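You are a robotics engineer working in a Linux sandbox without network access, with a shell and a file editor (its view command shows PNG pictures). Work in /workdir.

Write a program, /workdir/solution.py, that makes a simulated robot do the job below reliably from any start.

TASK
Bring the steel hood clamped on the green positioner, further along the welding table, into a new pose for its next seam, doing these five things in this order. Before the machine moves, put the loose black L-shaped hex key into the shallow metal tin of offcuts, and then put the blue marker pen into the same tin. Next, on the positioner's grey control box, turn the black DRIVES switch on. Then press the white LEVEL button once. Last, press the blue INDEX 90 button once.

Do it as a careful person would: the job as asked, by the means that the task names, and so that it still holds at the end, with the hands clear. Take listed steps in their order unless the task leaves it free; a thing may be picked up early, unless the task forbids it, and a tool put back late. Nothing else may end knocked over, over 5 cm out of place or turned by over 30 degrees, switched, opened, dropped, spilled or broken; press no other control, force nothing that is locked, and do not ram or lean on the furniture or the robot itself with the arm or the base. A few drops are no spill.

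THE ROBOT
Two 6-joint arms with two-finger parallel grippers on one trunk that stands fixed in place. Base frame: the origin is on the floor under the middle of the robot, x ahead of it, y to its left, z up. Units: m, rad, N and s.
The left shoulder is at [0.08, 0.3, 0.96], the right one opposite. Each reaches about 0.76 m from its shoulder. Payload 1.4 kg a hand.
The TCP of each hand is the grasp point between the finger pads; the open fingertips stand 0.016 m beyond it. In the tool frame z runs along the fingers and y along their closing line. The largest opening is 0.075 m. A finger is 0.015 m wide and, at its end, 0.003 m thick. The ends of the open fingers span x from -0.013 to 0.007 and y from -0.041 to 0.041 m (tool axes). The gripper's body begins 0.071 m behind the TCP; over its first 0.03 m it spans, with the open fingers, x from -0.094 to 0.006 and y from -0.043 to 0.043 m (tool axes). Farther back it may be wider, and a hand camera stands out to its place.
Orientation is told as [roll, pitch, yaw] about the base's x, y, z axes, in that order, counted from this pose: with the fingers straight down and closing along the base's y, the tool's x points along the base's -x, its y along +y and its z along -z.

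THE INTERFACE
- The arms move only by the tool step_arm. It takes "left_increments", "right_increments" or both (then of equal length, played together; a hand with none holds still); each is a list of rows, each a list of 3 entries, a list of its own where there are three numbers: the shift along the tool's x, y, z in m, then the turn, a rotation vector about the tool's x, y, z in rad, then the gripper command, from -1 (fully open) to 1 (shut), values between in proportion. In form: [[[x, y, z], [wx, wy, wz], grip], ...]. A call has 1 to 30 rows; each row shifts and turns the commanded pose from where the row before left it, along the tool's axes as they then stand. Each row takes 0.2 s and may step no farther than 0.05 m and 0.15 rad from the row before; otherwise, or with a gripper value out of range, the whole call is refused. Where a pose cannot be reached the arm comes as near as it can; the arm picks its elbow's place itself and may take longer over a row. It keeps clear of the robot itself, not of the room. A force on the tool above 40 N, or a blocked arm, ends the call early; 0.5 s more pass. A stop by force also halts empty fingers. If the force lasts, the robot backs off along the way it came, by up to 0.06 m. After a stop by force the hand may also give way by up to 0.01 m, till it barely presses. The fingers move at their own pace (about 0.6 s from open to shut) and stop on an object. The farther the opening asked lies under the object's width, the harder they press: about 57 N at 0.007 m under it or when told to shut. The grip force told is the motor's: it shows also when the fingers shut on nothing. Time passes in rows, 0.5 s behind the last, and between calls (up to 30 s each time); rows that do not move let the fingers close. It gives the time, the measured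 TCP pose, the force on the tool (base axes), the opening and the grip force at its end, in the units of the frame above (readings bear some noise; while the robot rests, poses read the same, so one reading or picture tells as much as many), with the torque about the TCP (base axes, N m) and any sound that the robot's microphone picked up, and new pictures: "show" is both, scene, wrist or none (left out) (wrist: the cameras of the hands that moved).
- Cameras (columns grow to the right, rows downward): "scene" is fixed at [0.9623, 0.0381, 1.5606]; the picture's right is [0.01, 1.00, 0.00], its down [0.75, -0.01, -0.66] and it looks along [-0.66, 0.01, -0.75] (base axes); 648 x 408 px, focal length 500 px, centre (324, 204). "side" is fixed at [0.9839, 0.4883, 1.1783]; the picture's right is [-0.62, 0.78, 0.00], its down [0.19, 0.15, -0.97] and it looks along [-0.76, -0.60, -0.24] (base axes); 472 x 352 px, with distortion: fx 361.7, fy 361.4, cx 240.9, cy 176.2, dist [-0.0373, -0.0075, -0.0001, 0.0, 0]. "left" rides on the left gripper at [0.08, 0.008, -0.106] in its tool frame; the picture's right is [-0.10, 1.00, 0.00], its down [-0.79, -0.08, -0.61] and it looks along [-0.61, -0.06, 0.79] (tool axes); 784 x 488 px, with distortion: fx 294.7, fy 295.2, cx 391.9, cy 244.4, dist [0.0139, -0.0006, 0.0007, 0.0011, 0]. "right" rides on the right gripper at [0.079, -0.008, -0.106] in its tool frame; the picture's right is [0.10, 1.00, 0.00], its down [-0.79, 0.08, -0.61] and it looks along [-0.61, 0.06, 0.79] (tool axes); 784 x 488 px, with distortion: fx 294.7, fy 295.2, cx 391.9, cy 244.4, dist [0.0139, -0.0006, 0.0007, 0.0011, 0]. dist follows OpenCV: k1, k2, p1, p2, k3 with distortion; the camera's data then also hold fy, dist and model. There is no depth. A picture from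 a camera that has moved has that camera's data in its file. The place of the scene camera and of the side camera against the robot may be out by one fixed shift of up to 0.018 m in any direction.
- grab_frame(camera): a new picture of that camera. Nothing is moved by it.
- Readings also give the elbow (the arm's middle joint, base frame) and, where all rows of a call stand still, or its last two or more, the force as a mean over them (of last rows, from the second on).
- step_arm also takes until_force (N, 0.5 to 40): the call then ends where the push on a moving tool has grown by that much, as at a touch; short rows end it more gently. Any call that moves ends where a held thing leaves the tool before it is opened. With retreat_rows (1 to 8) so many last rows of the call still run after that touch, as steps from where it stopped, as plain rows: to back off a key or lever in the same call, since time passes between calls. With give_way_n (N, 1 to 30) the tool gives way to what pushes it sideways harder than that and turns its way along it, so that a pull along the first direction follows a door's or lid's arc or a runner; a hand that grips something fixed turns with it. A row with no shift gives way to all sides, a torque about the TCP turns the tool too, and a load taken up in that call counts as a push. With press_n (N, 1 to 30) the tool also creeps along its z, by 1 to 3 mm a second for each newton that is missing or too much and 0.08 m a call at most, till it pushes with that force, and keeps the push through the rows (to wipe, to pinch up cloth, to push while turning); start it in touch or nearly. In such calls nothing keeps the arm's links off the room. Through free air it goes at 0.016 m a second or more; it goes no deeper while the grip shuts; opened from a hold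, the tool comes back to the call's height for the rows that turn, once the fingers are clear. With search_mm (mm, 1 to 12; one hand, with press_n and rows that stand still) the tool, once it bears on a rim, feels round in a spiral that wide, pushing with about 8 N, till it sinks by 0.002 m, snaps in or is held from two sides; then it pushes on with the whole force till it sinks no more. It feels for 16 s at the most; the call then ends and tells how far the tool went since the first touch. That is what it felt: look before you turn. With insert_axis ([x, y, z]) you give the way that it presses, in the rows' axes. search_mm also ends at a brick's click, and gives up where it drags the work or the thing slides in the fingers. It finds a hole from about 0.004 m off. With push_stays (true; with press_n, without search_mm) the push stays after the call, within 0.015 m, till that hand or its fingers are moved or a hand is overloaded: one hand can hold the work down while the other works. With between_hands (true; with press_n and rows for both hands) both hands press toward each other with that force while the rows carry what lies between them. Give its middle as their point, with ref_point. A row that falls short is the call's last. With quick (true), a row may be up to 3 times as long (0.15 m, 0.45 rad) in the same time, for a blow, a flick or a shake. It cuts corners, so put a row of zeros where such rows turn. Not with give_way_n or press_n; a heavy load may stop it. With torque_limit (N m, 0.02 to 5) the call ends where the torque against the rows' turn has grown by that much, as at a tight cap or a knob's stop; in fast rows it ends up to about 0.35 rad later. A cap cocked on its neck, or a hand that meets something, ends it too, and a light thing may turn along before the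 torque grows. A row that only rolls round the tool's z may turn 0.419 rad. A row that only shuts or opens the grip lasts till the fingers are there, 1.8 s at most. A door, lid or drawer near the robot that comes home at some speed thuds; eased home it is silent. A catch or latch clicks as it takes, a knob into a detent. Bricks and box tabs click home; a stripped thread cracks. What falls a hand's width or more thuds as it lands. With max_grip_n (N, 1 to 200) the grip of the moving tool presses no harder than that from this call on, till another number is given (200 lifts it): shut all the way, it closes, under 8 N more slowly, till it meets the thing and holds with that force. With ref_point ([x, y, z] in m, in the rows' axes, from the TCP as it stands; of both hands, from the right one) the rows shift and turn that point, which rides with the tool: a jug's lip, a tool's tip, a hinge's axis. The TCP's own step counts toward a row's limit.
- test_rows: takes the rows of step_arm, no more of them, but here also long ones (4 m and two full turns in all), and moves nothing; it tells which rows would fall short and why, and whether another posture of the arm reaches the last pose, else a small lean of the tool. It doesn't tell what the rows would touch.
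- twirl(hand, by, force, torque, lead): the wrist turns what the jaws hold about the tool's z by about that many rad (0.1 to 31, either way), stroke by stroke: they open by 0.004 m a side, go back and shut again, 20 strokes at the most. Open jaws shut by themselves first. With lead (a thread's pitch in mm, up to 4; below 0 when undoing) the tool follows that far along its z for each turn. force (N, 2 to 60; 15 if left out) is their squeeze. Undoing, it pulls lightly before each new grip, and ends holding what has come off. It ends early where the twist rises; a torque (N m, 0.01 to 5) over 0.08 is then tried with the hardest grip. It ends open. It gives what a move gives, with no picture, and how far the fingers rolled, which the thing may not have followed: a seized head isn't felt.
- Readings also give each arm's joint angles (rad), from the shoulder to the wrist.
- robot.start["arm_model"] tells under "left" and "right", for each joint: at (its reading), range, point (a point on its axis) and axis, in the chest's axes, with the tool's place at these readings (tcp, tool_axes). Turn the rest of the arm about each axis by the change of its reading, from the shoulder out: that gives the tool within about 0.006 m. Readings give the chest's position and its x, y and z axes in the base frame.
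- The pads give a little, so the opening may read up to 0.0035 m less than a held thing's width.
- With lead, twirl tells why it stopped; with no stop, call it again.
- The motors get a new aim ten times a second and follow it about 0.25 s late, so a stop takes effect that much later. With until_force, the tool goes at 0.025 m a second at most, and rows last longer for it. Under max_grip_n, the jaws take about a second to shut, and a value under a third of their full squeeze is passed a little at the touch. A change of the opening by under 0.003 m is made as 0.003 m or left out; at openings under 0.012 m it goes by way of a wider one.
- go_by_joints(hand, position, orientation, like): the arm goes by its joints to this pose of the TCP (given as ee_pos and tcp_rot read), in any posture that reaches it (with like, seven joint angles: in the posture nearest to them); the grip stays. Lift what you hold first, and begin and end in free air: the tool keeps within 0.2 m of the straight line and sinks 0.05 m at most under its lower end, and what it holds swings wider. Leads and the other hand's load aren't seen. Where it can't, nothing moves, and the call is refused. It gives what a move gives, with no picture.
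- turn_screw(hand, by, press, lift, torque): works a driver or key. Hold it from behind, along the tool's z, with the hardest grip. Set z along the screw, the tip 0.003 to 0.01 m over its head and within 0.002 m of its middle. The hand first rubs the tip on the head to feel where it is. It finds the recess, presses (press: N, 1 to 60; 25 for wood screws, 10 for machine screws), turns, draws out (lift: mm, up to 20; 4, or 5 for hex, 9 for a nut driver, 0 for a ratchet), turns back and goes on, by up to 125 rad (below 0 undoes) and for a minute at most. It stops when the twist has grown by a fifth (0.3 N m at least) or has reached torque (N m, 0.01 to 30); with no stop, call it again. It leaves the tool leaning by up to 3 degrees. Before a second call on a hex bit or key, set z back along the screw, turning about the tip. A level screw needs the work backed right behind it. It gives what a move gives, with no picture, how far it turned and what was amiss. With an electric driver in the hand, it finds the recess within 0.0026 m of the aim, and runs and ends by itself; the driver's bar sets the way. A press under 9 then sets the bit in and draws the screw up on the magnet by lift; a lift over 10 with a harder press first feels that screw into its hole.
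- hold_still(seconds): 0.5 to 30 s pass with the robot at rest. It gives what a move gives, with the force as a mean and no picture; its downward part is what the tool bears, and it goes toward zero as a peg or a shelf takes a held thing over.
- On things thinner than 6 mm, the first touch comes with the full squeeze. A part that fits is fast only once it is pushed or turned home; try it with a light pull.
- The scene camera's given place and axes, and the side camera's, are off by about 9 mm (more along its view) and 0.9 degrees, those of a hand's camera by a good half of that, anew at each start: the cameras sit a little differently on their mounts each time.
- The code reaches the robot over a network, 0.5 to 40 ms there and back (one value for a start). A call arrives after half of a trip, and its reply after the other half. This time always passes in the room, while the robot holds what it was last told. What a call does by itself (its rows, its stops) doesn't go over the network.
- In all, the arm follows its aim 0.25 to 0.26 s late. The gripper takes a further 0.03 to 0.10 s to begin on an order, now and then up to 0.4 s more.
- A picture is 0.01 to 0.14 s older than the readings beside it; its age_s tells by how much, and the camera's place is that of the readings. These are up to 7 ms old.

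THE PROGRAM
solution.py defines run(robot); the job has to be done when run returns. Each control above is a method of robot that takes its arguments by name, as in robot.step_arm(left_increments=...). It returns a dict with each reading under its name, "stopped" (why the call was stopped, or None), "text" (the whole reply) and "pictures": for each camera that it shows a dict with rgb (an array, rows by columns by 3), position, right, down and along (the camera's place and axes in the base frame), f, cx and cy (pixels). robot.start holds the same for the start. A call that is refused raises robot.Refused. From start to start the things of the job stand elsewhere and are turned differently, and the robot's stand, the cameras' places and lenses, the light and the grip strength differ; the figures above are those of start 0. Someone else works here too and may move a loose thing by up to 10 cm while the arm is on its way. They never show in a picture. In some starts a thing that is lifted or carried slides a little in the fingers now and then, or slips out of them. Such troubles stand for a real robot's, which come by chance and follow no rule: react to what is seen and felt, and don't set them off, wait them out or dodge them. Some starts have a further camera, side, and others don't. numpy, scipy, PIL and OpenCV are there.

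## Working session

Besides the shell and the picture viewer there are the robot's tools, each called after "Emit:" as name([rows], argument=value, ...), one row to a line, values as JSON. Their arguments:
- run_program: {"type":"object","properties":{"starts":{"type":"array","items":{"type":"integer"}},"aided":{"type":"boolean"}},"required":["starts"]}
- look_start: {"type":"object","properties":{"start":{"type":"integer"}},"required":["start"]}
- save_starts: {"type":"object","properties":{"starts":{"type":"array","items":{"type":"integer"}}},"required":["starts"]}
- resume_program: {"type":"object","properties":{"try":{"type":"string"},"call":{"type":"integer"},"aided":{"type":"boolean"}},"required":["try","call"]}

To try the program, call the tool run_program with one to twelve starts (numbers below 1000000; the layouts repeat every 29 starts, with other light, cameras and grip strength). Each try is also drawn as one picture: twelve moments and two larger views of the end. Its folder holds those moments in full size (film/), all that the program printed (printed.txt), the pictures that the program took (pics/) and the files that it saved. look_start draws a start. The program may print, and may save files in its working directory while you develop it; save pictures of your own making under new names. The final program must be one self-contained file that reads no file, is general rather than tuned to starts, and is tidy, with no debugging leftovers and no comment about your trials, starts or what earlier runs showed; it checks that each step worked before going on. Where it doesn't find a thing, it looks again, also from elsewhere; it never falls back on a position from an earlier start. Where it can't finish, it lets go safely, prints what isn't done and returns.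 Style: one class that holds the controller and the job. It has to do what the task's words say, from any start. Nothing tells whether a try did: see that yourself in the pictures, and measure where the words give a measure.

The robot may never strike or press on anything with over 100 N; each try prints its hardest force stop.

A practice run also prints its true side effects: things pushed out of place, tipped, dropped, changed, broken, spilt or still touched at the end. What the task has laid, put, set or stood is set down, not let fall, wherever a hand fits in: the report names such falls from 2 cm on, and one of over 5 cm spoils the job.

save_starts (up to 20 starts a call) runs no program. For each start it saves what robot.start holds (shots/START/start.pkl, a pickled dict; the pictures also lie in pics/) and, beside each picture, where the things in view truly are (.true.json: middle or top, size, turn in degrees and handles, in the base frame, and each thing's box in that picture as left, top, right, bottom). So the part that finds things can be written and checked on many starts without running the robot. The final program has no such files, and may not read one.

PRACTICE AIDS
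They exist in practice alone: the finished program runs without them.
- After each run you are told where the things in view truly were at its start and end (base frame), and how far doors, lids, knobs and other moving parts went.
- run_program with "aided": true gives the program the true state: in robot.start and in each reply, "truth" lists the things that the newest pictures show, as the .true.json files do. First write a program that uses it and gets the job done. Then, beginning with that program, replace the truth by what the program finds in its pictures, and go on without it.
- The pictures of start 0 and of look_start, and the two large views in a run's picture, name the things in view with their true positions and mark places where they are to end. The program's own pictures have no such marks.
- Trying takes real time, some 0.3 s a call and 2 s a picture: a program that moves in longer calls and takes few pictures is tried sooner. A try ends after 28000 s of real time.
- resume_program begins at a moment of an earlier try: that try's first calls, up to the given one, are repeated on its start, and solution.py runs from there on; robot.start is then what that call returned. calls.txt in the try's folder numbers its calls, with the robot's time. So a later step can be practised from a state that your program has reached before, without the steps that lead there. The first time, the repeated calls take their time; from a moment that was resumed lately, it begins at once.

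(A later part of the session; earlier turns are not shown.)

```bash
cd /workdir; mkdir -p dev; cat > dev/common.py <<'E'
import pickle, json, numpy as np, cv2, glob, os
def load(s):
    d=pickle.load(open(f'/workdir/shots/{s}/start.pkl','rb'))
    return d
def truth(s):
    T={}
    for c in ['scene','left','right','side']:
        p=f'/workdir/shots/{s}/pics/000_{c}.true.json'
        if os.path.exists(p):
            for t in json.load(open(p))['things']:
                n=t['name']
                if n=='steel offcut':
                    T.setdefault('offcuts',[])
                    if not any(o['centre']==t['centre'] for o in T['offcuts']): T['offcuts'].append(t)
                else: T.setdefault(n,t)
    return T
def montage(ims,cols,path,scale=1):
    h=max(i.shape[0] for i in ims); w=max(i.shape[1] for i in ims)
    rows=(len(ims)+cols-1)//cols
    M=np.zeros((rows*h,cols*w,3),np.uint8)
    for k,i in enumerate(ims):
        M[k//cols*h:k//cols*h+i.shape[0],k%cols*w:k%cols*w+i.shape[1]]=i
    if scale!=1: M=cv2.resize(M,None,fx=scale,fy=scale,interpolation=cv2.INTER_AREA if scale<1 else cv2.INTER_CUBIC)
    cv2.imwrite(path,M[:,:,::-1])
E
cd dev; python3 -c "
from common import *
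for s in range(40):
    T=truth(s); d=load(s)
    print(s,list(d['pictures']),d['pictures']['scene']['position'],d['pictures']['scene']['f'],d['pictures']['scene']['rgb'].shape,d['chest position'], d['left_ee_pos'])
    for n in ['hex key','marker pen','offcut tin']:
        t=T.get(n); print('   ',n,t and (t['centre'],t['size'],t['yaw'],t['foot_top_z']))
    print('   ',[(n[:7],T[n]['centre']) for n in ['drives switch','LEVEL button','INDEX 90 button'] if n in T], T['drives switch']['now'] if 'drives switch' in T else None)
    print('   ',[n for n in T if 'button' not in n and n not in ['hex key','marker pen','offcut tin','drives switch','offcuts']],len(T['offcuts']))
" | head -250
python3 -c "
from common import *
for k in range(3):
    ims=[]
    for s in range(k*12,k*12+12):
        im=load(s)['pictures']['scene']['rgb'].copy(); cv2.putText(im,str(s),(10,30),0,1,(255,0,0),2); ims.append(im)
    montage(ims,3,f'm{k}.png')
"
```

```text
0 ['scene', 'right', 'left', 'side'] [0.9623 0.0381 1.5606] 500.0 (408, 648, 3) [-0.0001, 0.0001, 0.96] [0.3976, 0.303, 0.8854]
    hex key ([0.342, -0.185, 0.802], [0.095, 0.036, 0.005], -116.0, [0.8, 0.805])
    marker pen ([0.439, 0.252, 0.809], [0.135, 0.02, 0.018], -3.0, [0.8, 0.818])
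    offcut tin ([0.333, 0.056, 0.822], [0.14, 0.1, 0.045], -3.0, [0.8, 0.845])
    [('drives ', [0.676, 0.014, 0.875]), ('LEVEL b', [0.596, 0.023, 0.871]), ('INDEX 9', [0.596, -0.07, 0.871])] 0.0
    ['pliers'] 4
1 ['scene', 'right', 'left', 'side'] [0.8058 0.3526 1.5918] 495.3 (408, 648, 3) [-0.0, -0.0001, 0.9601] [0.3967, 0.2994, 0.8848]
    hex key ([0.47, -0.211, 0.802], [0.095, 0.036, 0.005], 138.0, [0.8, 0.805])
    marker pen ([0.472, 0.18, 0.809], [0.135, 0.02, 0.018], -72.0, [0.8, 0.818])
    offcut tin ([0.326, 0.066, 0.822], [0.14, 0.1, 0.045], -118.0, [0.8, 0.845])
    [('drives ', [0.676, -0.036, 0.875]), ('LEVEL b', [0.596, -0.027, 0.871]), ('INDEX 9', [0.596, -0.12, 0.871])] 0.0
    ['pliers'] 4
2 ['scene', 'right', 'left', 'side'] [ 0.9217 -0.2854  1.5502] 552.4 (408, 648, 3) [0.0001, -0.0, 0.96] [0.3968, 0.3003, 0.8882]
    hex key ([0.504, -0.14, 0.802], [0.095, 0.036, 0.005], -102.0, [0.8, 0.805])
    marker pen ([0.517, 0.142, 0.809], [0.135, 0.02, 0.018], 177.0, [0.8, 0.818])
    offcut tin ([0.349, 0.032, 0.822], [0.14, 0.1, 0.045], 35.0, [0.8, 0.845])
    [('drives ', [0.676, -0.036, 0.875]), ('LEVEL b', [0.596, -0.027, 0.871]), ('INDEX 9', [0.596, -0.12, 0.871])] 0.0
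    ['pliers'] 4
3 ['scene', 'right', 'left', 'side'] [0.5909 0.57   1.5878] 431.2 (408, 648, 3) [-0.0001, -0.0, 0.9602] [0.3932, 0.2974, 0.8875]
    hex key ([0.272, -0.115, 0.802], [0.095, 0.036, 0.005], -34.0, [0.8, 0.805])
    marker pen ([0.33, 0.276, 0.809], [0.135, 0.02, 0.018], 97.0, [0.8, 0.818])
    offcut tin ([0.484, 0.041, 0.822], [0.14, 0.1, 0.045], -120.0, [0.8, 0.845])
    [('drives ', [0.676, -0.036, 0.875]), ('LEVEL b', [0.596, -0.027, 0.871]), ('INDEX 9', [0.596, -0.12, 0.871])] 0.0
    ['pliers'] 4
4 ['scene', 'right', 'left', 'side'] [0.8414 0.2189 1.6552] 543.4 (408, 648, 3) [0.0001, -0.0001, 0.96] [0.3966, 0.3033, 0.8852]
    hex key ([0.33, -0.271, 0.802], [0.095, 0.036, 0.005], 144.0, [0.8, 0.805])
    marker pen ([0.328, 0.089, 0.809], [0.135, 0.02, 0.018], -30.0, [0.8, 0.818])
    offcut tin ([0.469, -0.042, 0.822], [0.14, 0.1, 0.045], 79.0, [0.8, 0.845])
    [('drives ', [0.676, -0.086, 0.875]), ('LEVEL b', [0.596, -0.077, 0.871]), ('INDEX 9', [0.596, -0.17, 0.871])] 0.0
    ['pliers'] 4
5 ['scene', 'right', 'left', 'side'] [1.0097 0.3479 1.4706] 497.3 (408, 648, 3) [-0.0, -0.0001, 0.96] [0.3981, 0.2976, 0.8857]
    hex key ([0.538, 0.02, 0.802], [0.095, 0.036, 0.005], -39.0, [0.8, 0.805])
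    marker pen ([0.408, 0.293, 0.809], [0.135, 0.02, 0.018], 165.0, [0.8, 0.818])
    offcut tin ([0.348, 0.183, 0.822], [0.14, 0.1, 0.045], -4.0, [0.8, 0.845])
    [('drives ', [0.726, 0.114, 0.875]), ('LEVEL b', [0.646, 0.123, 0.871]), ('INDEX 9', [0.646, 0.03, 0.871])] 0.0
    ['pliers'] 4
6 ['scene', 'right', 'left', 'side'] [ 0.9976 -0.2255  1.5847] 503.1 (408, 648, 3) [0.0, -0.0001, 0.9599] [0.3941, 0.2995, 0.8897]
    hex key ([0.552, -0.236, 0.802], [0.095, 0.036, 0.005], -82.0, [0.8, 0.805])
    marker pen ([0.476, 0.276, 0.809], [0.135, 0.02, 0.018], -132.0, [0.8, 0.818])
    offcut tin ([0.515, -0.045, 0.822], [0.14, 0.1, 0.045], 42.0, [0.8, 0.845])
    [('drives ', [0.726, -0.086, 0.875]), ('LEVEL b', [0.646, -0.077, 0.871]), ('INDEX 9', [0.646, -0.17, 0.871])] 0.0
    ['pliers'] 4
7 ['scene', 'right', 'left', 'side'] [0.7553 0.4406 1.5509] 461.7 (408, 648, 3) [0.0, 0.0, 0.96] [0.3968, 0.3, 0.8852]
    hex key ([0.405, -0.094, 0.802], [0.095, 0.036, 0.005], 125.0, [0.8, 0.805])
    marker pen ([0.516, 0.15, 0.809], [0.135, 0.02, 0.018], 45.0, [0.8, 0.818])
    offcut tin ([0.323, 0.072, 0.822], [0.14, 0.1, 0.045], 89.0, [0.8, 0.845])
    [('drives ', [0.676, -0.036, 0.875]), ('LEVEL b', [0.596, -0.027, 0.871]), ('INDEX 9', [0.596, -0.12, 0.871])] 0.0
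    ['pliers'] 4
8 ['scene', 'right', 'left', 'side'] [1.3133 0.1907 1.658 ] 560.5 (408, 648, 3) [-0.0001, -0.0002, 0.96] [0.3966, 0.3033, 0.8851]
    hex key ([0.393, -0.255, 0.802], [0.095, 0.036, 0.005], 1.0, [0.8, 0.805])
    marker pen ([0.343, 0.126, 0.809], [0.135, 0.02, 0.018], 11.0, [0.8, 0.818])
    offcut tin ([0.444, -0.003, 0.822], [0.14, 0.1, 0.045], 6.0, [0.8, 0.845])
    [('drives ', [0.676, -0.036, 0.875]), ('LEVEL b', [0.596, -0.027, 0.871]), ('INDEX 9', [0.596, -0.12, 0.871])] 0.0
    ['pliers'] 4
9 ['scene', 'right', 'left', 'side'] [1.2439 0.1916 1.6988] 560.5 (408, 648, 3) [0.0, 0.0001, 0.96] [0.3942, 0.2998, 0.8896]
    hex key ([0.455, -0.179, 0.802], [0.095, 0.036, 0.005], -134.0, [0.8, 0.805])
    marker pen ([0.282, 0.209, 0.809], [0.135, 0.02, 0.018], -76.0, [0.8, 0.818])
    offcut tin ([0.372, 0.02, 0.822], [0.14, 0.1, 0.045], 25.0, [0.8, 0.845])
    [('drives ', [0.626, -0.086, 0.875]), ('LEVEL b', [0.546, -0.077, 0.871]), ('INDEX 9', [0.546, -0.17, 0.871])] 0.0
    ['pliers'] 4
10 ['scene', 'right', 'left', 'side'] [ 0.982  -0.1249  1.4592] 508.4 (408, 648, 3) [-0.0, -0.0, 0.96] [0.3937, 0.3014, 0.8926]
    hex key ([0.288, -0.205, 0.802], [0.095, 0.036, 0.005], -55.0, [0.8, 0.805])
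    marker pen ([0.321, 0.225, 0.809], [0.135, 0.02, 0.018], 65.0, [0.8, 0.818])
    offcut tin ([0.393, -0.007, 0.822], [0.14, 0.1, 0.045], -162.0, [0.8, 0.845])
    [('drives ', [0.626, -0.036, 0.875]), ('LEVEL b', [0.546, -0.027, 0.871]), ('INDEX 9', [0.546, -0.12, 0.871])] 0.0
    ['pliers'] 4
11 ['scene', 'right', 'left', 'side'] [1.0046 0.011  1.5261] 517.5 (408, 648, 3) [0.0003, 0.0001, 0.9601] [0.3989, 0.2994, 0.8855]
    hex key ([0.317, -0.229, 0.802], [0.095, 0.036, 0.005], 108.0, [0.8, 0.805])
    marker pen ([0.405, 0.242, 0.809], [0.135, 0.02, 0.018], 4.0, [0.8, 0.818])
    offcut tin ([0.389, 0.017, 0.822], [0.14, 0.1, 0.045], -131.0, [0.8, 0.845])
    [('drives ', [0.676, -0.086, 0.875]), ('LEVEL b', [0.596, -0.077, 0.871]), ('INDEX 9', [0.596, -0.17, 0.871])] 0.0
    ['pliers'] 4
12 ['scene', 'right', 'left', 'side'] [ 0.7751 -0.2924  1.6538] 559.6 (408, 648, 3) [-0.0001, -0.0001, 0.9601] [0.3978, 0.3002, 0.8848]
    hex key ([0.293, -0.028, 0.802], [0.095, 0.036, 0.005], -131.0, [0.8, 0.805])
    marker pen ([0.434, 0.244, 0.809], [0.135, 0.02, 0.018], -83.0, [0.8, 0.818])
    offcut tin ([0.316, 0.139, 0.822], [0.14, 0.1, 0.045], -22.0, [0.8, 0.845])
    [('drives ', [0.676, 0.014, 0.875]), ('LEVEL b', [0.596, 0.023, 0.871]), ('INDEX 9', [0.596, -0.07, 0.871])] 0.0
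    ['pliers'] 4
13 ['scene', 'right', 'left', 'side'] [0.8641 0.0253 1.6583] 461.8 (408, 648, 3) [-0.0001, 0.0, 0.9601] [0.3969, 0.2998, 0.8849]
    hex key ([0.287, -0.166, 0.802], [0.095, 0.036, 0.005], 132.0, [0.8, 0.805])
    marker pen ([0.549, 0.148, 0.809], [0.135, 0.02, 0.018], 156.0, [0.8, 0.818])
    offcut tin ([0.391, 0.03, 0.822], [0.14, 0.1, 0.045], 76.0, [0.8, 0.845])
    [('drives ', [0.676, -0.036, 0.875]), ('LEVEL b', [0.596, -0.027, 0.871]), ('INDEX 9', [0.596, -0.12, 0.871])] 0.0
    ['pliers'] 4
14 ['scene', 'right', 'left', 'side'] [1.0531 0.0191 1.4391] 506.7 (408, 648, 3) [-0.0001, 0.0001, 0.96] [0.3943, 0.3014, 0.8906]
    hex key ([0.279, -0.081, 0.802], [0.095, 0.036, 0.005], -42.0, [0.8, 0.805])
    marker pen ([0.474, 0.214, 0.809], [0.135, 0.02, 0.018], -19.0, [0.8, 0.818])
    offcut tin ([0.367, 0.061, 0.822], [0.14, 0.1, 0.045], 29.0, [0.8, 0.845])
    [('drives ', [0.676, 0.014, 0.875]), ('LEVEL b', [0.596, 0.023, 0.871]), ('INDEX 9', [0.596, -0.07, 0.871])] 0.0
    ['pliers'] 4
15 ['scene', 'right', 'left', 'side'] [ 0.8619 -0.1502  1.5943] 483.1 (408, 648, 3) [-0.0001, 0.0001, 0.9601] [0.3993, 0.3012, 0.8863]
    hex key ([0.293, -0.162, 0.802], [0.095, 0.036, 0.005], -126.0, [0.8, 0.805])
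    marker pen ([0.337, 0.242, 0.809], [0.135, 0.02, 0.018], 63.0, [0.8, 0.818])
    offcut tin ([0.336, 0.071, 0.822], [0.14, 0.1, 0.045], 21.0, [0.8, 0.845])
    [('drives ', [0.626, -0.036, 0.875]), ('LEVEL b', [0.546, -0.027, 0.871]), ('INDEX 9', [0.546, -0.12, 0.871])] 0.0
    ['pliers'] 4
16 ['scene', 'right', 'left', 'side'] [0.9873 0.1329 1.589 ] 496.8 (408, 648, 3) [0.0002, 0.0, 0.9601] [0.3983, 0.2998, 0.885]
    hex key ([0.327, -0.246, 0.802], [0.095, 0.036, 0.005], 142.0, [0.8, 0.805])
    marker pen ([0.387, 0.23, 0.809], [0.135, 0.02, 0.018], 45.0, [0.8, 0.818])
    offcut tin ([0.346, -0.052, 0.822], [0.14, 0.1, 0.045], 118.0, [0.8, 0.845])
    [('drives ', [0.726, -0.086, 0.875]), ('LEVEL b', [0.646, -0.077, 0.871]), ('INDEX 9', [0.646, -0.17, 0.871])] 0.0
    ['pliers'] 4
17 ['scene', 'right', 'left', 'side'] [ 0.7695 -0.444   1.5717] 560.5 (408, 648, 3) [0.0, 0.0002, 0.96] [0.3975, 0.3013, 0.8844]
    hex key ([0.422, -0.116, 0.802], [0.095, 0.036, 0.005], 25.0, [0.8, 0.805])
    marker pen ([0.538, 0.193, 0.809], [0.135, 0.02, 0.018], 99.0, [0.8, 0.818])
    offcut tin ([0.405, 0.049, 0.822], [0.14, 0.1, 0.045], -122.0, [0.8, 0.845])
    [('drives ', [0.726, 0.014, 0.875]), ('LEVEL b', [0.646, 0.023, 0.871]), ('INDEX 9', [0.646, -0.07, 0.871])] 0.0
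    ['pliers'] 4
18 ['scene', 'right', 'left', 'side'] [ 0.9776 -0.027   1.5431] 514.7 (408, 648, 3) [0.0, 0.0, 0.9599] [0.3978, 0.3026, 0.8858]
    hex key ([0.439, 0.049, 0.802], [0.095, 0.036, 0.005], -75.0, [0.8, 0.805])
    marker pen ([0.494, 0.138, 0.809], [0.135, 0.02, 0.018], 13.0, [0.8, 0.818])
    offcut tin ([0.292, 0.114, 0.822], [0.14, 0.1, 0.045], 116.0, [0.8, 0.845])
    [('drives ', [0.676, 0.014, 0.875]), ('LEVEL b', [0.596, 0.023, 0.871]), ('INDEX 9', [0.596, -0.07, 0.871])] 0.0
    ['pliers'] 4
19 ['scene', 'right', 'left', 'side'] [ 0.5145 -0.4433  1.7089] 560.5 (408, 648, 3) [0.0001, -0.0, 0.9599] [0.3975, 0.3012, 0.8857]
    hex key ([0.361, -0.094, 0.802], [0.095, 0.036, 0.005], 50.0, [0.8, 0.805])
    marker pen ([0.284, 0.302, 0.809], [0.135, 0.02, 0.018], 177.0, [0.8, 0.818])
    offcut tin ([0.292, 0.145, 0.822], [0.14, 0.1, 0.045], -29.0, [0.8, 0.845])
    [('drives ', [0.676, 0.064, 0.875]), ('LEVEL b', [0.596, 0.073, 0.871]), ('INDEX 9', [0.596, -0.02, 0.871])] 0.0
    ['pliers'] 4
20 ['scene', 'right', 'left', 'side'] [0.9906 0.2685 1.5279] 549.7 (408, 648, 3) [-0.0, 0.0, 0.9601] [0.3973, 0.302, 0.885]
    hex key ([0.554, -0.169, 0.802], [0.095, 0.036, 0.005], -154.0, [0.8, 0.805])
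    marker pen ([0.458, 0.211, 0.809], [0.135, 0.02, 0.018], -37.0, [0.8, 0.818])
    offcut tin ([0.452, -0.002, 0.822], [0.14, 0.1, 0.045], 177.0, [0.8, 0.845])
    [('drives ', [0.726, -0.086, 0.875]), ('LEVEL b', [0.646, -0.077, 0.871]), ('INDEX 9', [0.646, -0.17, 0.871])] 0.0
    ['pliers'] 4
21 ['scene', 'right', 'left', 'side'] [1.0375 0.1743 1.969 ] 560.5 (408, 648, 3) [-0.0001, -0.0001, 0.96] [0.3983, 0.2997, 0.885]
    hex key ([0.418, -0.244, 0.802], [0.095, 0.036, 0.005], 36.0, [0.8, 0.805])
    marker pen ([0.342, 0.241, 0.809], [0.135, 0.02, 0.018], 58.0, [0.8, 0.818])
    offcut tin ([0.372, 0.049, 0.822], [0.14, 0.1, 0.045], 73.0, [0.8, 0.845])
    [('drives ', [0.676, -0.036, 0.875]), ('LEVEL b', [0.596, -0.027, 0.871]), ('INDEX 9', [0.596, -0.12, 0.871])] 0.0
    ['pliers'] 4
22 ['scene', 'right', 'left', 'side'] [ 1.0331 -0.3436  1.4259] 518.4 (408, 648, 3) [-0.0002, 0.0001, 0.9601] [0.3982, 0.2997, 0.8851]
    hex key ([0.341, -0.139, 0.802], [0.095, 0.036, 0.005], 91.0, [0.8, 0.805])
    marker pen ([0.439, 0.081, 0.809], [0.135, 0.02, 0.018], 22.0, [0.8, 0.818])
    offcut tin ([0.486, -0.058, 0.822], [0.14, 0.1, 0.045], -128.0, [0.8, 0.845])
    [('drives ', [0.726, -0.086, 0.875]), ('LEVEL b', [0.646, -0.077, 0.871]), ('INDEX 9', [0.646, -0.17, 0.871])] 0.0
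    ['pliers'] 4
23 ['scene', 'right', 'left', 'side'] [0.9422 0.0123 1.5411] 520.8 (408, 648, 3) [0.0, -0.0, 0.9599] [0.3973, 0.2987, 0.8854]
    hex key ([0.315, -0.19, 0.802], [0.095, 0.036, 0.005], 14.0, [0.8, 0.805])
    marker pen ([0.467, 0.139, 0.809], [0.135, 0.02, 0.018], 146.0, [0.8, 0.818])
    offcut tin ([0.491, 0.017, 0.824], [0.14, 0.1, 0.045], -179.0, [0.8, 0.848])
    [('drives ', [0.626, -0.086, 0.875]), ('LEVEL b', [0.546, -0.077, 0.871]), ('INDEX 9', [0.546, -0.17, 0.871])] 0.0
    ['pliers', 'wire brush'] 3
24 ['scene', 'right', 'left', 'side'] [ 0.92   -0.1762  1.6147] 483.2 (408, 648, 3) [0.0001, 0.0, 0.9601] [0.3986, 0.3011, 0.8859]
    hex key ([0.309, -0.275, 0.802], [0.095, 0.036, 0.005], 49.0, [0.8, 0.805])
    marker pen ([0.372, 0.219, 0.809], [0.135, 0.02, 0.018], -118.0, [0.8, 0.818])
    offcut tin ([0.444, -0.046, 0.822], [0.14, 0.1, 0.045], 78.0, [0.8, 0.845])
    [('drives ', [0.676, -0.086, 0.875]), ('LEVEL b', [0.596, -0.077, 0.871]), ('INDEX 9', [0.596, -0.17, 0.871])] 0.0
    ['pliers'] 4
25 ['scene', 'right', 'left', 'side'] [0.9434 0.4905 1.9243] 560.5 (408, 648, 3) [0.0, 0.0001, 0.9601] [0.3983, 0.3023, 0.8862]
    hex key ([0.365, -0.136, 0.802], [0.095, 0.036, 0.005], -40.0, [0.8, 0.805])
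    marker pen ([0.586, 0.18, 0.809], [0.135, 0.02, 0.018], -72.0, [0.8, 0.818])
    offcut tin ([0.425, 0.08, 0.822], [0.14, 0.1, 0.045], -54.0, [0.8, 0.845])
    [('drives ', [0.726, 0.014, 0.875]), ('LEVEL b', [0.646, 0.023, 0.871]), ('INDEX 9', [0.646, -0.07, 0.871])] 0.0
    ['pliers'] 4
26 ['scene', 'right', 'left', 'side'] [0.9589 0.1906 1.5295] 507.4 (408, 648, 3) [0.0, -0.0001, 0.9601] [0.3968, 0.3028, 0.8852]
    hex key ([0.386, -0.189, 0.802], [0.095, 0.036, 0.005], -99.0, [0.8, 0.805])
    marker pen ([0.361, 0.218, 0.809], [0.135, 0.02, 0.018], 80.0, [0.8, 0.818])
    offcut tin ([0.391, 0.047, 0.822], [0.14, 0.1, 0.045], -43.0, [0.8, 0.845])
    [('drives ', [0.676, 0.014, 0.875]), ('LEVEL b', [0.596, 0.023, 0.871]), ('INDEX 9', [0.596, -0.07, 0.871])] 0.0
    ['pliers'] 4
27 ['scene', 'right', 'left', 'side'] [ 1.0565 -0.2063  1.6886] 560.5 (408, 648, 3) [0.0001, 0.0, 0.9599] [0.3989, 0.3006, 0.8852]
    hex key ([0.457, -0.292, 0.802], [0.095, 0.036, 0.005], -70.0, [0.8, 0.805])
    marker pen ([0.488, 0.135, 0.809], [0.135, 0.02, 0.018], -62.0, [0.8, 0.818])
    offcut tin ([0.425, -0.045, 0.822], [0.14, 0.1, 0.045], -49.0, [0.8, 0.845])
    [('drives ', [0.676, -0.086, 0.875]), ('LEVEL b', [0.596, -0.077, 0.871]), ('INDEX 9', [0.596, -0.17, 0.871])] 0.0
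    ['pliers', 'wire brush', 'copper gas nozzle', 'steel test piece'] 4
28 ['scene', 'right', 'left', 'side'] [ 1.4368e+00 -6.0000e-04  1.6039e+00] 560.5 (408, 648, 3) [-0.0, 0.0001, 0.9599] [0.3972, 0.2988, 0.888]
    hex key ([0.396, -0.283, 0.802], [0.095, 0.036, 0.005], -146.0, [0.8, 0.805])
    marker pen ([0.39, 0.184, 0.809], [0.135, 0.02, 0.018], 149.0, [0.8, 0.818])
    offcut tin ([0.486, -0.022, 0.822], [0.14, 0.1, 0.045], 71.0, [0.8, 0.845])
    [('drives ', [0.726, -0.086, 0.875]), ('LEVEL b', [0.646, -0.077, 0.871]), ('INDEX 9', [0.646, -0.17, 0.871])] 0.0
    ['pliers'] 4
29 ['scene', 'right', 'left', 'side'] [0.9478 0.287  1.4967] 515.2 (408, 648, 3) [0.0, -0.0, 0.9601] [0.398, 0.3015, 0.885]
    hex key ([0.342, -0.185, 0.802], [0.095, 0.036, 0.005], -116.0, [0.8, 0.805])
    marker pen ([0.439, 0.252, 0.809], [0.135, 0.02, 0.018], -3.0, [0.8, 0.818])
    offcut tin ([0.333, 0.056, 0.822], [0.14, 0.1, 0.045], -3.0, [0.8, 0.845])
    [('drives ', [0.676, 0.014, 0.875]), ('LEVEL b', [0.596, 0.023, 0.871]), ('INDEX 9', [0.596, -0.07, 0.871])] 0.0
    ['pliers'] 4
30 ['scene', 'right', 'left', 'side'] [ 0.9244 -0.299   1.5356] 546.9 (408, 648, 3) [-0.0, -0.0001, 0.9598] [0.3969, 0.3017, 0.885]
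    hex key ([0.47, -0.211, 0.802], [0.095, 0.036, 0.005], 138.0, [0.8, 0.805])
    marker pen ([0.472, 0.18, 0.809], [0.135, 0.02, 0.018], -72.0, [0.8, 0.818])
    offcut tin ([0.326, 0.066, 0.822], [0.14, 0.1, 0.045], -118.0, [0.8, 0.845])
    [('drives ', [0.676, -0.036, 0.875]), ('LEVEL b', [0.596, -0.027, 0.871]), ('INDEX 9', [0.596, -0.12, 0.871])] 0.0
    ['pliers', 'wire brush'] 3
31 ['scene', 'right', 'left', 'side'] [1.0422 0.0161 1.5067] 527.2 (408, 648, 3) [0.0001, 0.0001, 0.9599] [0.3967, 0.2999, 0.8868]
    hex key ([0.504, -0.14, 0.802], [0.095, 0.036, 0.005], -102.0, [0.8, 0.805])
    marker pen ([0.517, 0.142, 0.809], [0.135, 0.02, 0.018], 177.0, [0.8, 0.818])
    offcut tin ([0.349, 0.032, 0.822], [0.14, 0.1, 0.045], 35.0, [0.8, 0.845])
    [('drives ', [0.676, -0.036, 0.875]), ('LEVEL b', [0.596, -0.027, 0.871]), ('INDEX 9', [0.596, -0.12, 0.871])] 0.0
    ['pliers'] 4
32 ['scene', 'right', 'left', 'side'] [ 0.8419 -0.0806  1.6733] 442.7 (408, 648, 3) [0.0, -0.0001, 0.9601] [0.3933, 0.2996, 0.8879]
    hex key ([0.272, -0.115, 0.802], [0.095, 0.036, 0.005], -34.0, [0.8, 0.805])
    marker pen ([0.33, 0.276, 0.809], [0.135, 0.02, 0.018], 97.0, [0.8, 0.818])
    offcut tin ([0.484, 0.041, 0.822], [0.14, 0.1, 0.045], -120.0, [0.8, 0.845])
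    [('drives ', [0.676, -0.036, 0.875]), ('LEVEL b', [0.596, -0.027, 0.871]), ('INDEX 9', [0.596, -0.12, 0.871])] 0.0
    ['pliers'] 4
33 ['scene', 'right', 'left', 'side'] [ 0.8623 -0.106   1.6693] 473.7 (408, 648, 3) [-0.0002, -0.0, 0.9602] [0.3975, 0.2999, 0.886]
    hex key ([0.33, -0.271, 0.802], [0.095, 0.036, 0.005], 144.0, [0.8, 0.805])
    marker pen ([0.328, 0.089, 0.809], [0.135, 0.02, 0.018], -30.0, [0.8, 0.818])
    offcut tin ([0.469, -0.042, 0.822], [0.14, 0.1, 0.045], 79.0, [0.8, 0.845])
    [('drives ', [0.676, -0.086, 0.875]), ('LEVEL b', [0.596, -0.077, 0.871]), ('INDEX 9', [0.596, -0.17, 0.871])] 0.0
    ['pliers'] 4
34 ['scene', 'right', 'left', 'side'] [1.3326 0.4152 1.6246] 560.5 (408, 648, 3) [0.0002, -0.0, 0.9599] [0.398, 0.2974, 0.8856]
    hex key ([0.538, 0.02, 0.802], [0.095, 0.036, 0.005], -39.0, [0.8, 0.805])
    marker pen ([0.408, 0.293, 0.809], [0.135, 0.02, 0.018], 165.0, [0.8, 0.818])
    offcut tin ([0.348, 0.183, 0.822], [0.14, 0.1, 0.045], -4.0, [0.8, 0.845])
    [('drives ', [0.726, 0.114, 0.875]), ('LEVEL b', [0.646, 0.123, 0.871]), ('INDEX 9', [0.646, 0.03, 0.871])] 0.0
    ['pliers'] 4
35 ['scene', 'right', 'left', 'side'] [ 0.9625 -0.3888  1.5218] 524.9 (408, 648, 3) [0.0001, -0.0, 0.9598] [0.3942, 0.2984, 0.8909]
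    hex key ([0.552, -0.236, 0.802], [0.095, 0.036, 0.005], -82.0, [0.8, 0.805])
    marker pen ([0.476, 0.276, 0.809], [0.135, 0.02, 0.018], -132.0, [0.8, 0.818])
    offcut tin ([0.515, -0.045, 0.822], [0.14, 0.1, 0.045], 42.0, [0.8, 0.845])
    [('drives ', [0.726, -0.086, 0.875]), ('LEVEL b', [0.646, -0.077, 0.871]), ('INDEX 9', [0.646, -0.17, 0.871])] 0.0
    ['pliers'] 4
36 ['scene', 'right', 'left', 'side'] [ 0.8781 -0.0484  1.6333] 526.4 (408, 648, 3) [0.0001, -0.0001, 0.9601] [0.3966, 0.3033, 0.8851]
    hex key ([0.405, -0.094, 0.802], [0.095, 0.036, 0.005], 125.0, [0.8, 0.805])
    marker pen ([0.516, 0.15, 0.809], [0.135, 0.02, 0.018], 45.0, [0.8, 0.818])
    offcut tin ([0.323, 0.072, 0.822], [0.14, 0.1, 0.045], 89.0, [0.8, 0.845])
    [('drives ', [0.676, -0.036, 0.875]), ('LEVEL b', [0.596, -0.027, 0.871]), ('INDEX 9', [0.596, -0.12, 0.871])] 0.0
    ['pliers'] 4
37 ['scene', 'right', 'left', 'side'] [0.752  0.3761 1.6141] 560.5 (408, 648, 3) [0.0001, -0.0002, 0.96] [0.3968, 0.303, 0.8854]
    hex key ([0.393, -0.255, 0.802], [0.095, 0.036, 0.005], 1.0, [0.8, 0.805])
    marker pen ([0.343, 0.126, 0.809], [0.135, 0.02, 0.018], 11.0, [0.8, 0.818])
    offcut tin ([0.444, -0.003, 0.822], [0.14, 0.1, 0.045], 6.0, [0.8, 0.845])
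    [('drives ', [0.676, -0.036, 0.875]), ('LEVEL b', [0.596, -0.027, 0.871]), ('INDEX 9', [0.596, -0.12, 0.871])] 0.0
    ['pliers'] 4
38 ['scene', 'right', 'left', 'side'] [ 0.7405 -0.4449  1.552 ] 502.4 (408, 648, 3) [-0.0, -0.0002, 0.96] [0.3941, 0.2975, 0.8885]
    hex key ([0.455, -0.179, 0.802], [0.095, 0.036, 0.005], -134.0, [0.8, 0.805])
    marker pen ([0.282, 0.209, 0.809], [0.135, 0.02, 0.018], -76.0, [0.8, 0.818])
    offcut tin ([0.372, 0.02, 0.822], [0.14, 0.1, 0.045], 25.0, [0.8, 0.845])
    [('drives ', [0.626, -0.086, 0.875]), ('LEVEL b', [0.546, -0.077, 0.871]), ('INDEX 9', [0.546, -0.17, 0.871])] 0.0
    ['pliers'] 4
39 ['scene', 'right', 'left', 'side'] [0.8182 0.2589 1.5919] 517.9 (408, 648, 3) [-0.0001, -0.0001, 0.9598] [0.394, 0.2975, 0.8923]
    hex key ([0.288, -0.205, 0.802], [0.095, 0.036, 0.005], -55.0, [0.8, 0.805])
    marker pen ([0.321, 0.225, 0.809], [0.135, 0.02, 0.018], 65.0, [0.8, 0.818])
    offcut tin ([0.393, -0.007, 0.822], [0.14, 0.1, 0.045], -162.0, [0.8, 0.845])
    [('drives ', [0.626, -0.036, 0.875]), ('LEVEL b', [0.546, -0.027, 0.871]), ('INDEX 9', [0.546, -0.12, 0.871])] 0.0
    ['pliers'] 4
```

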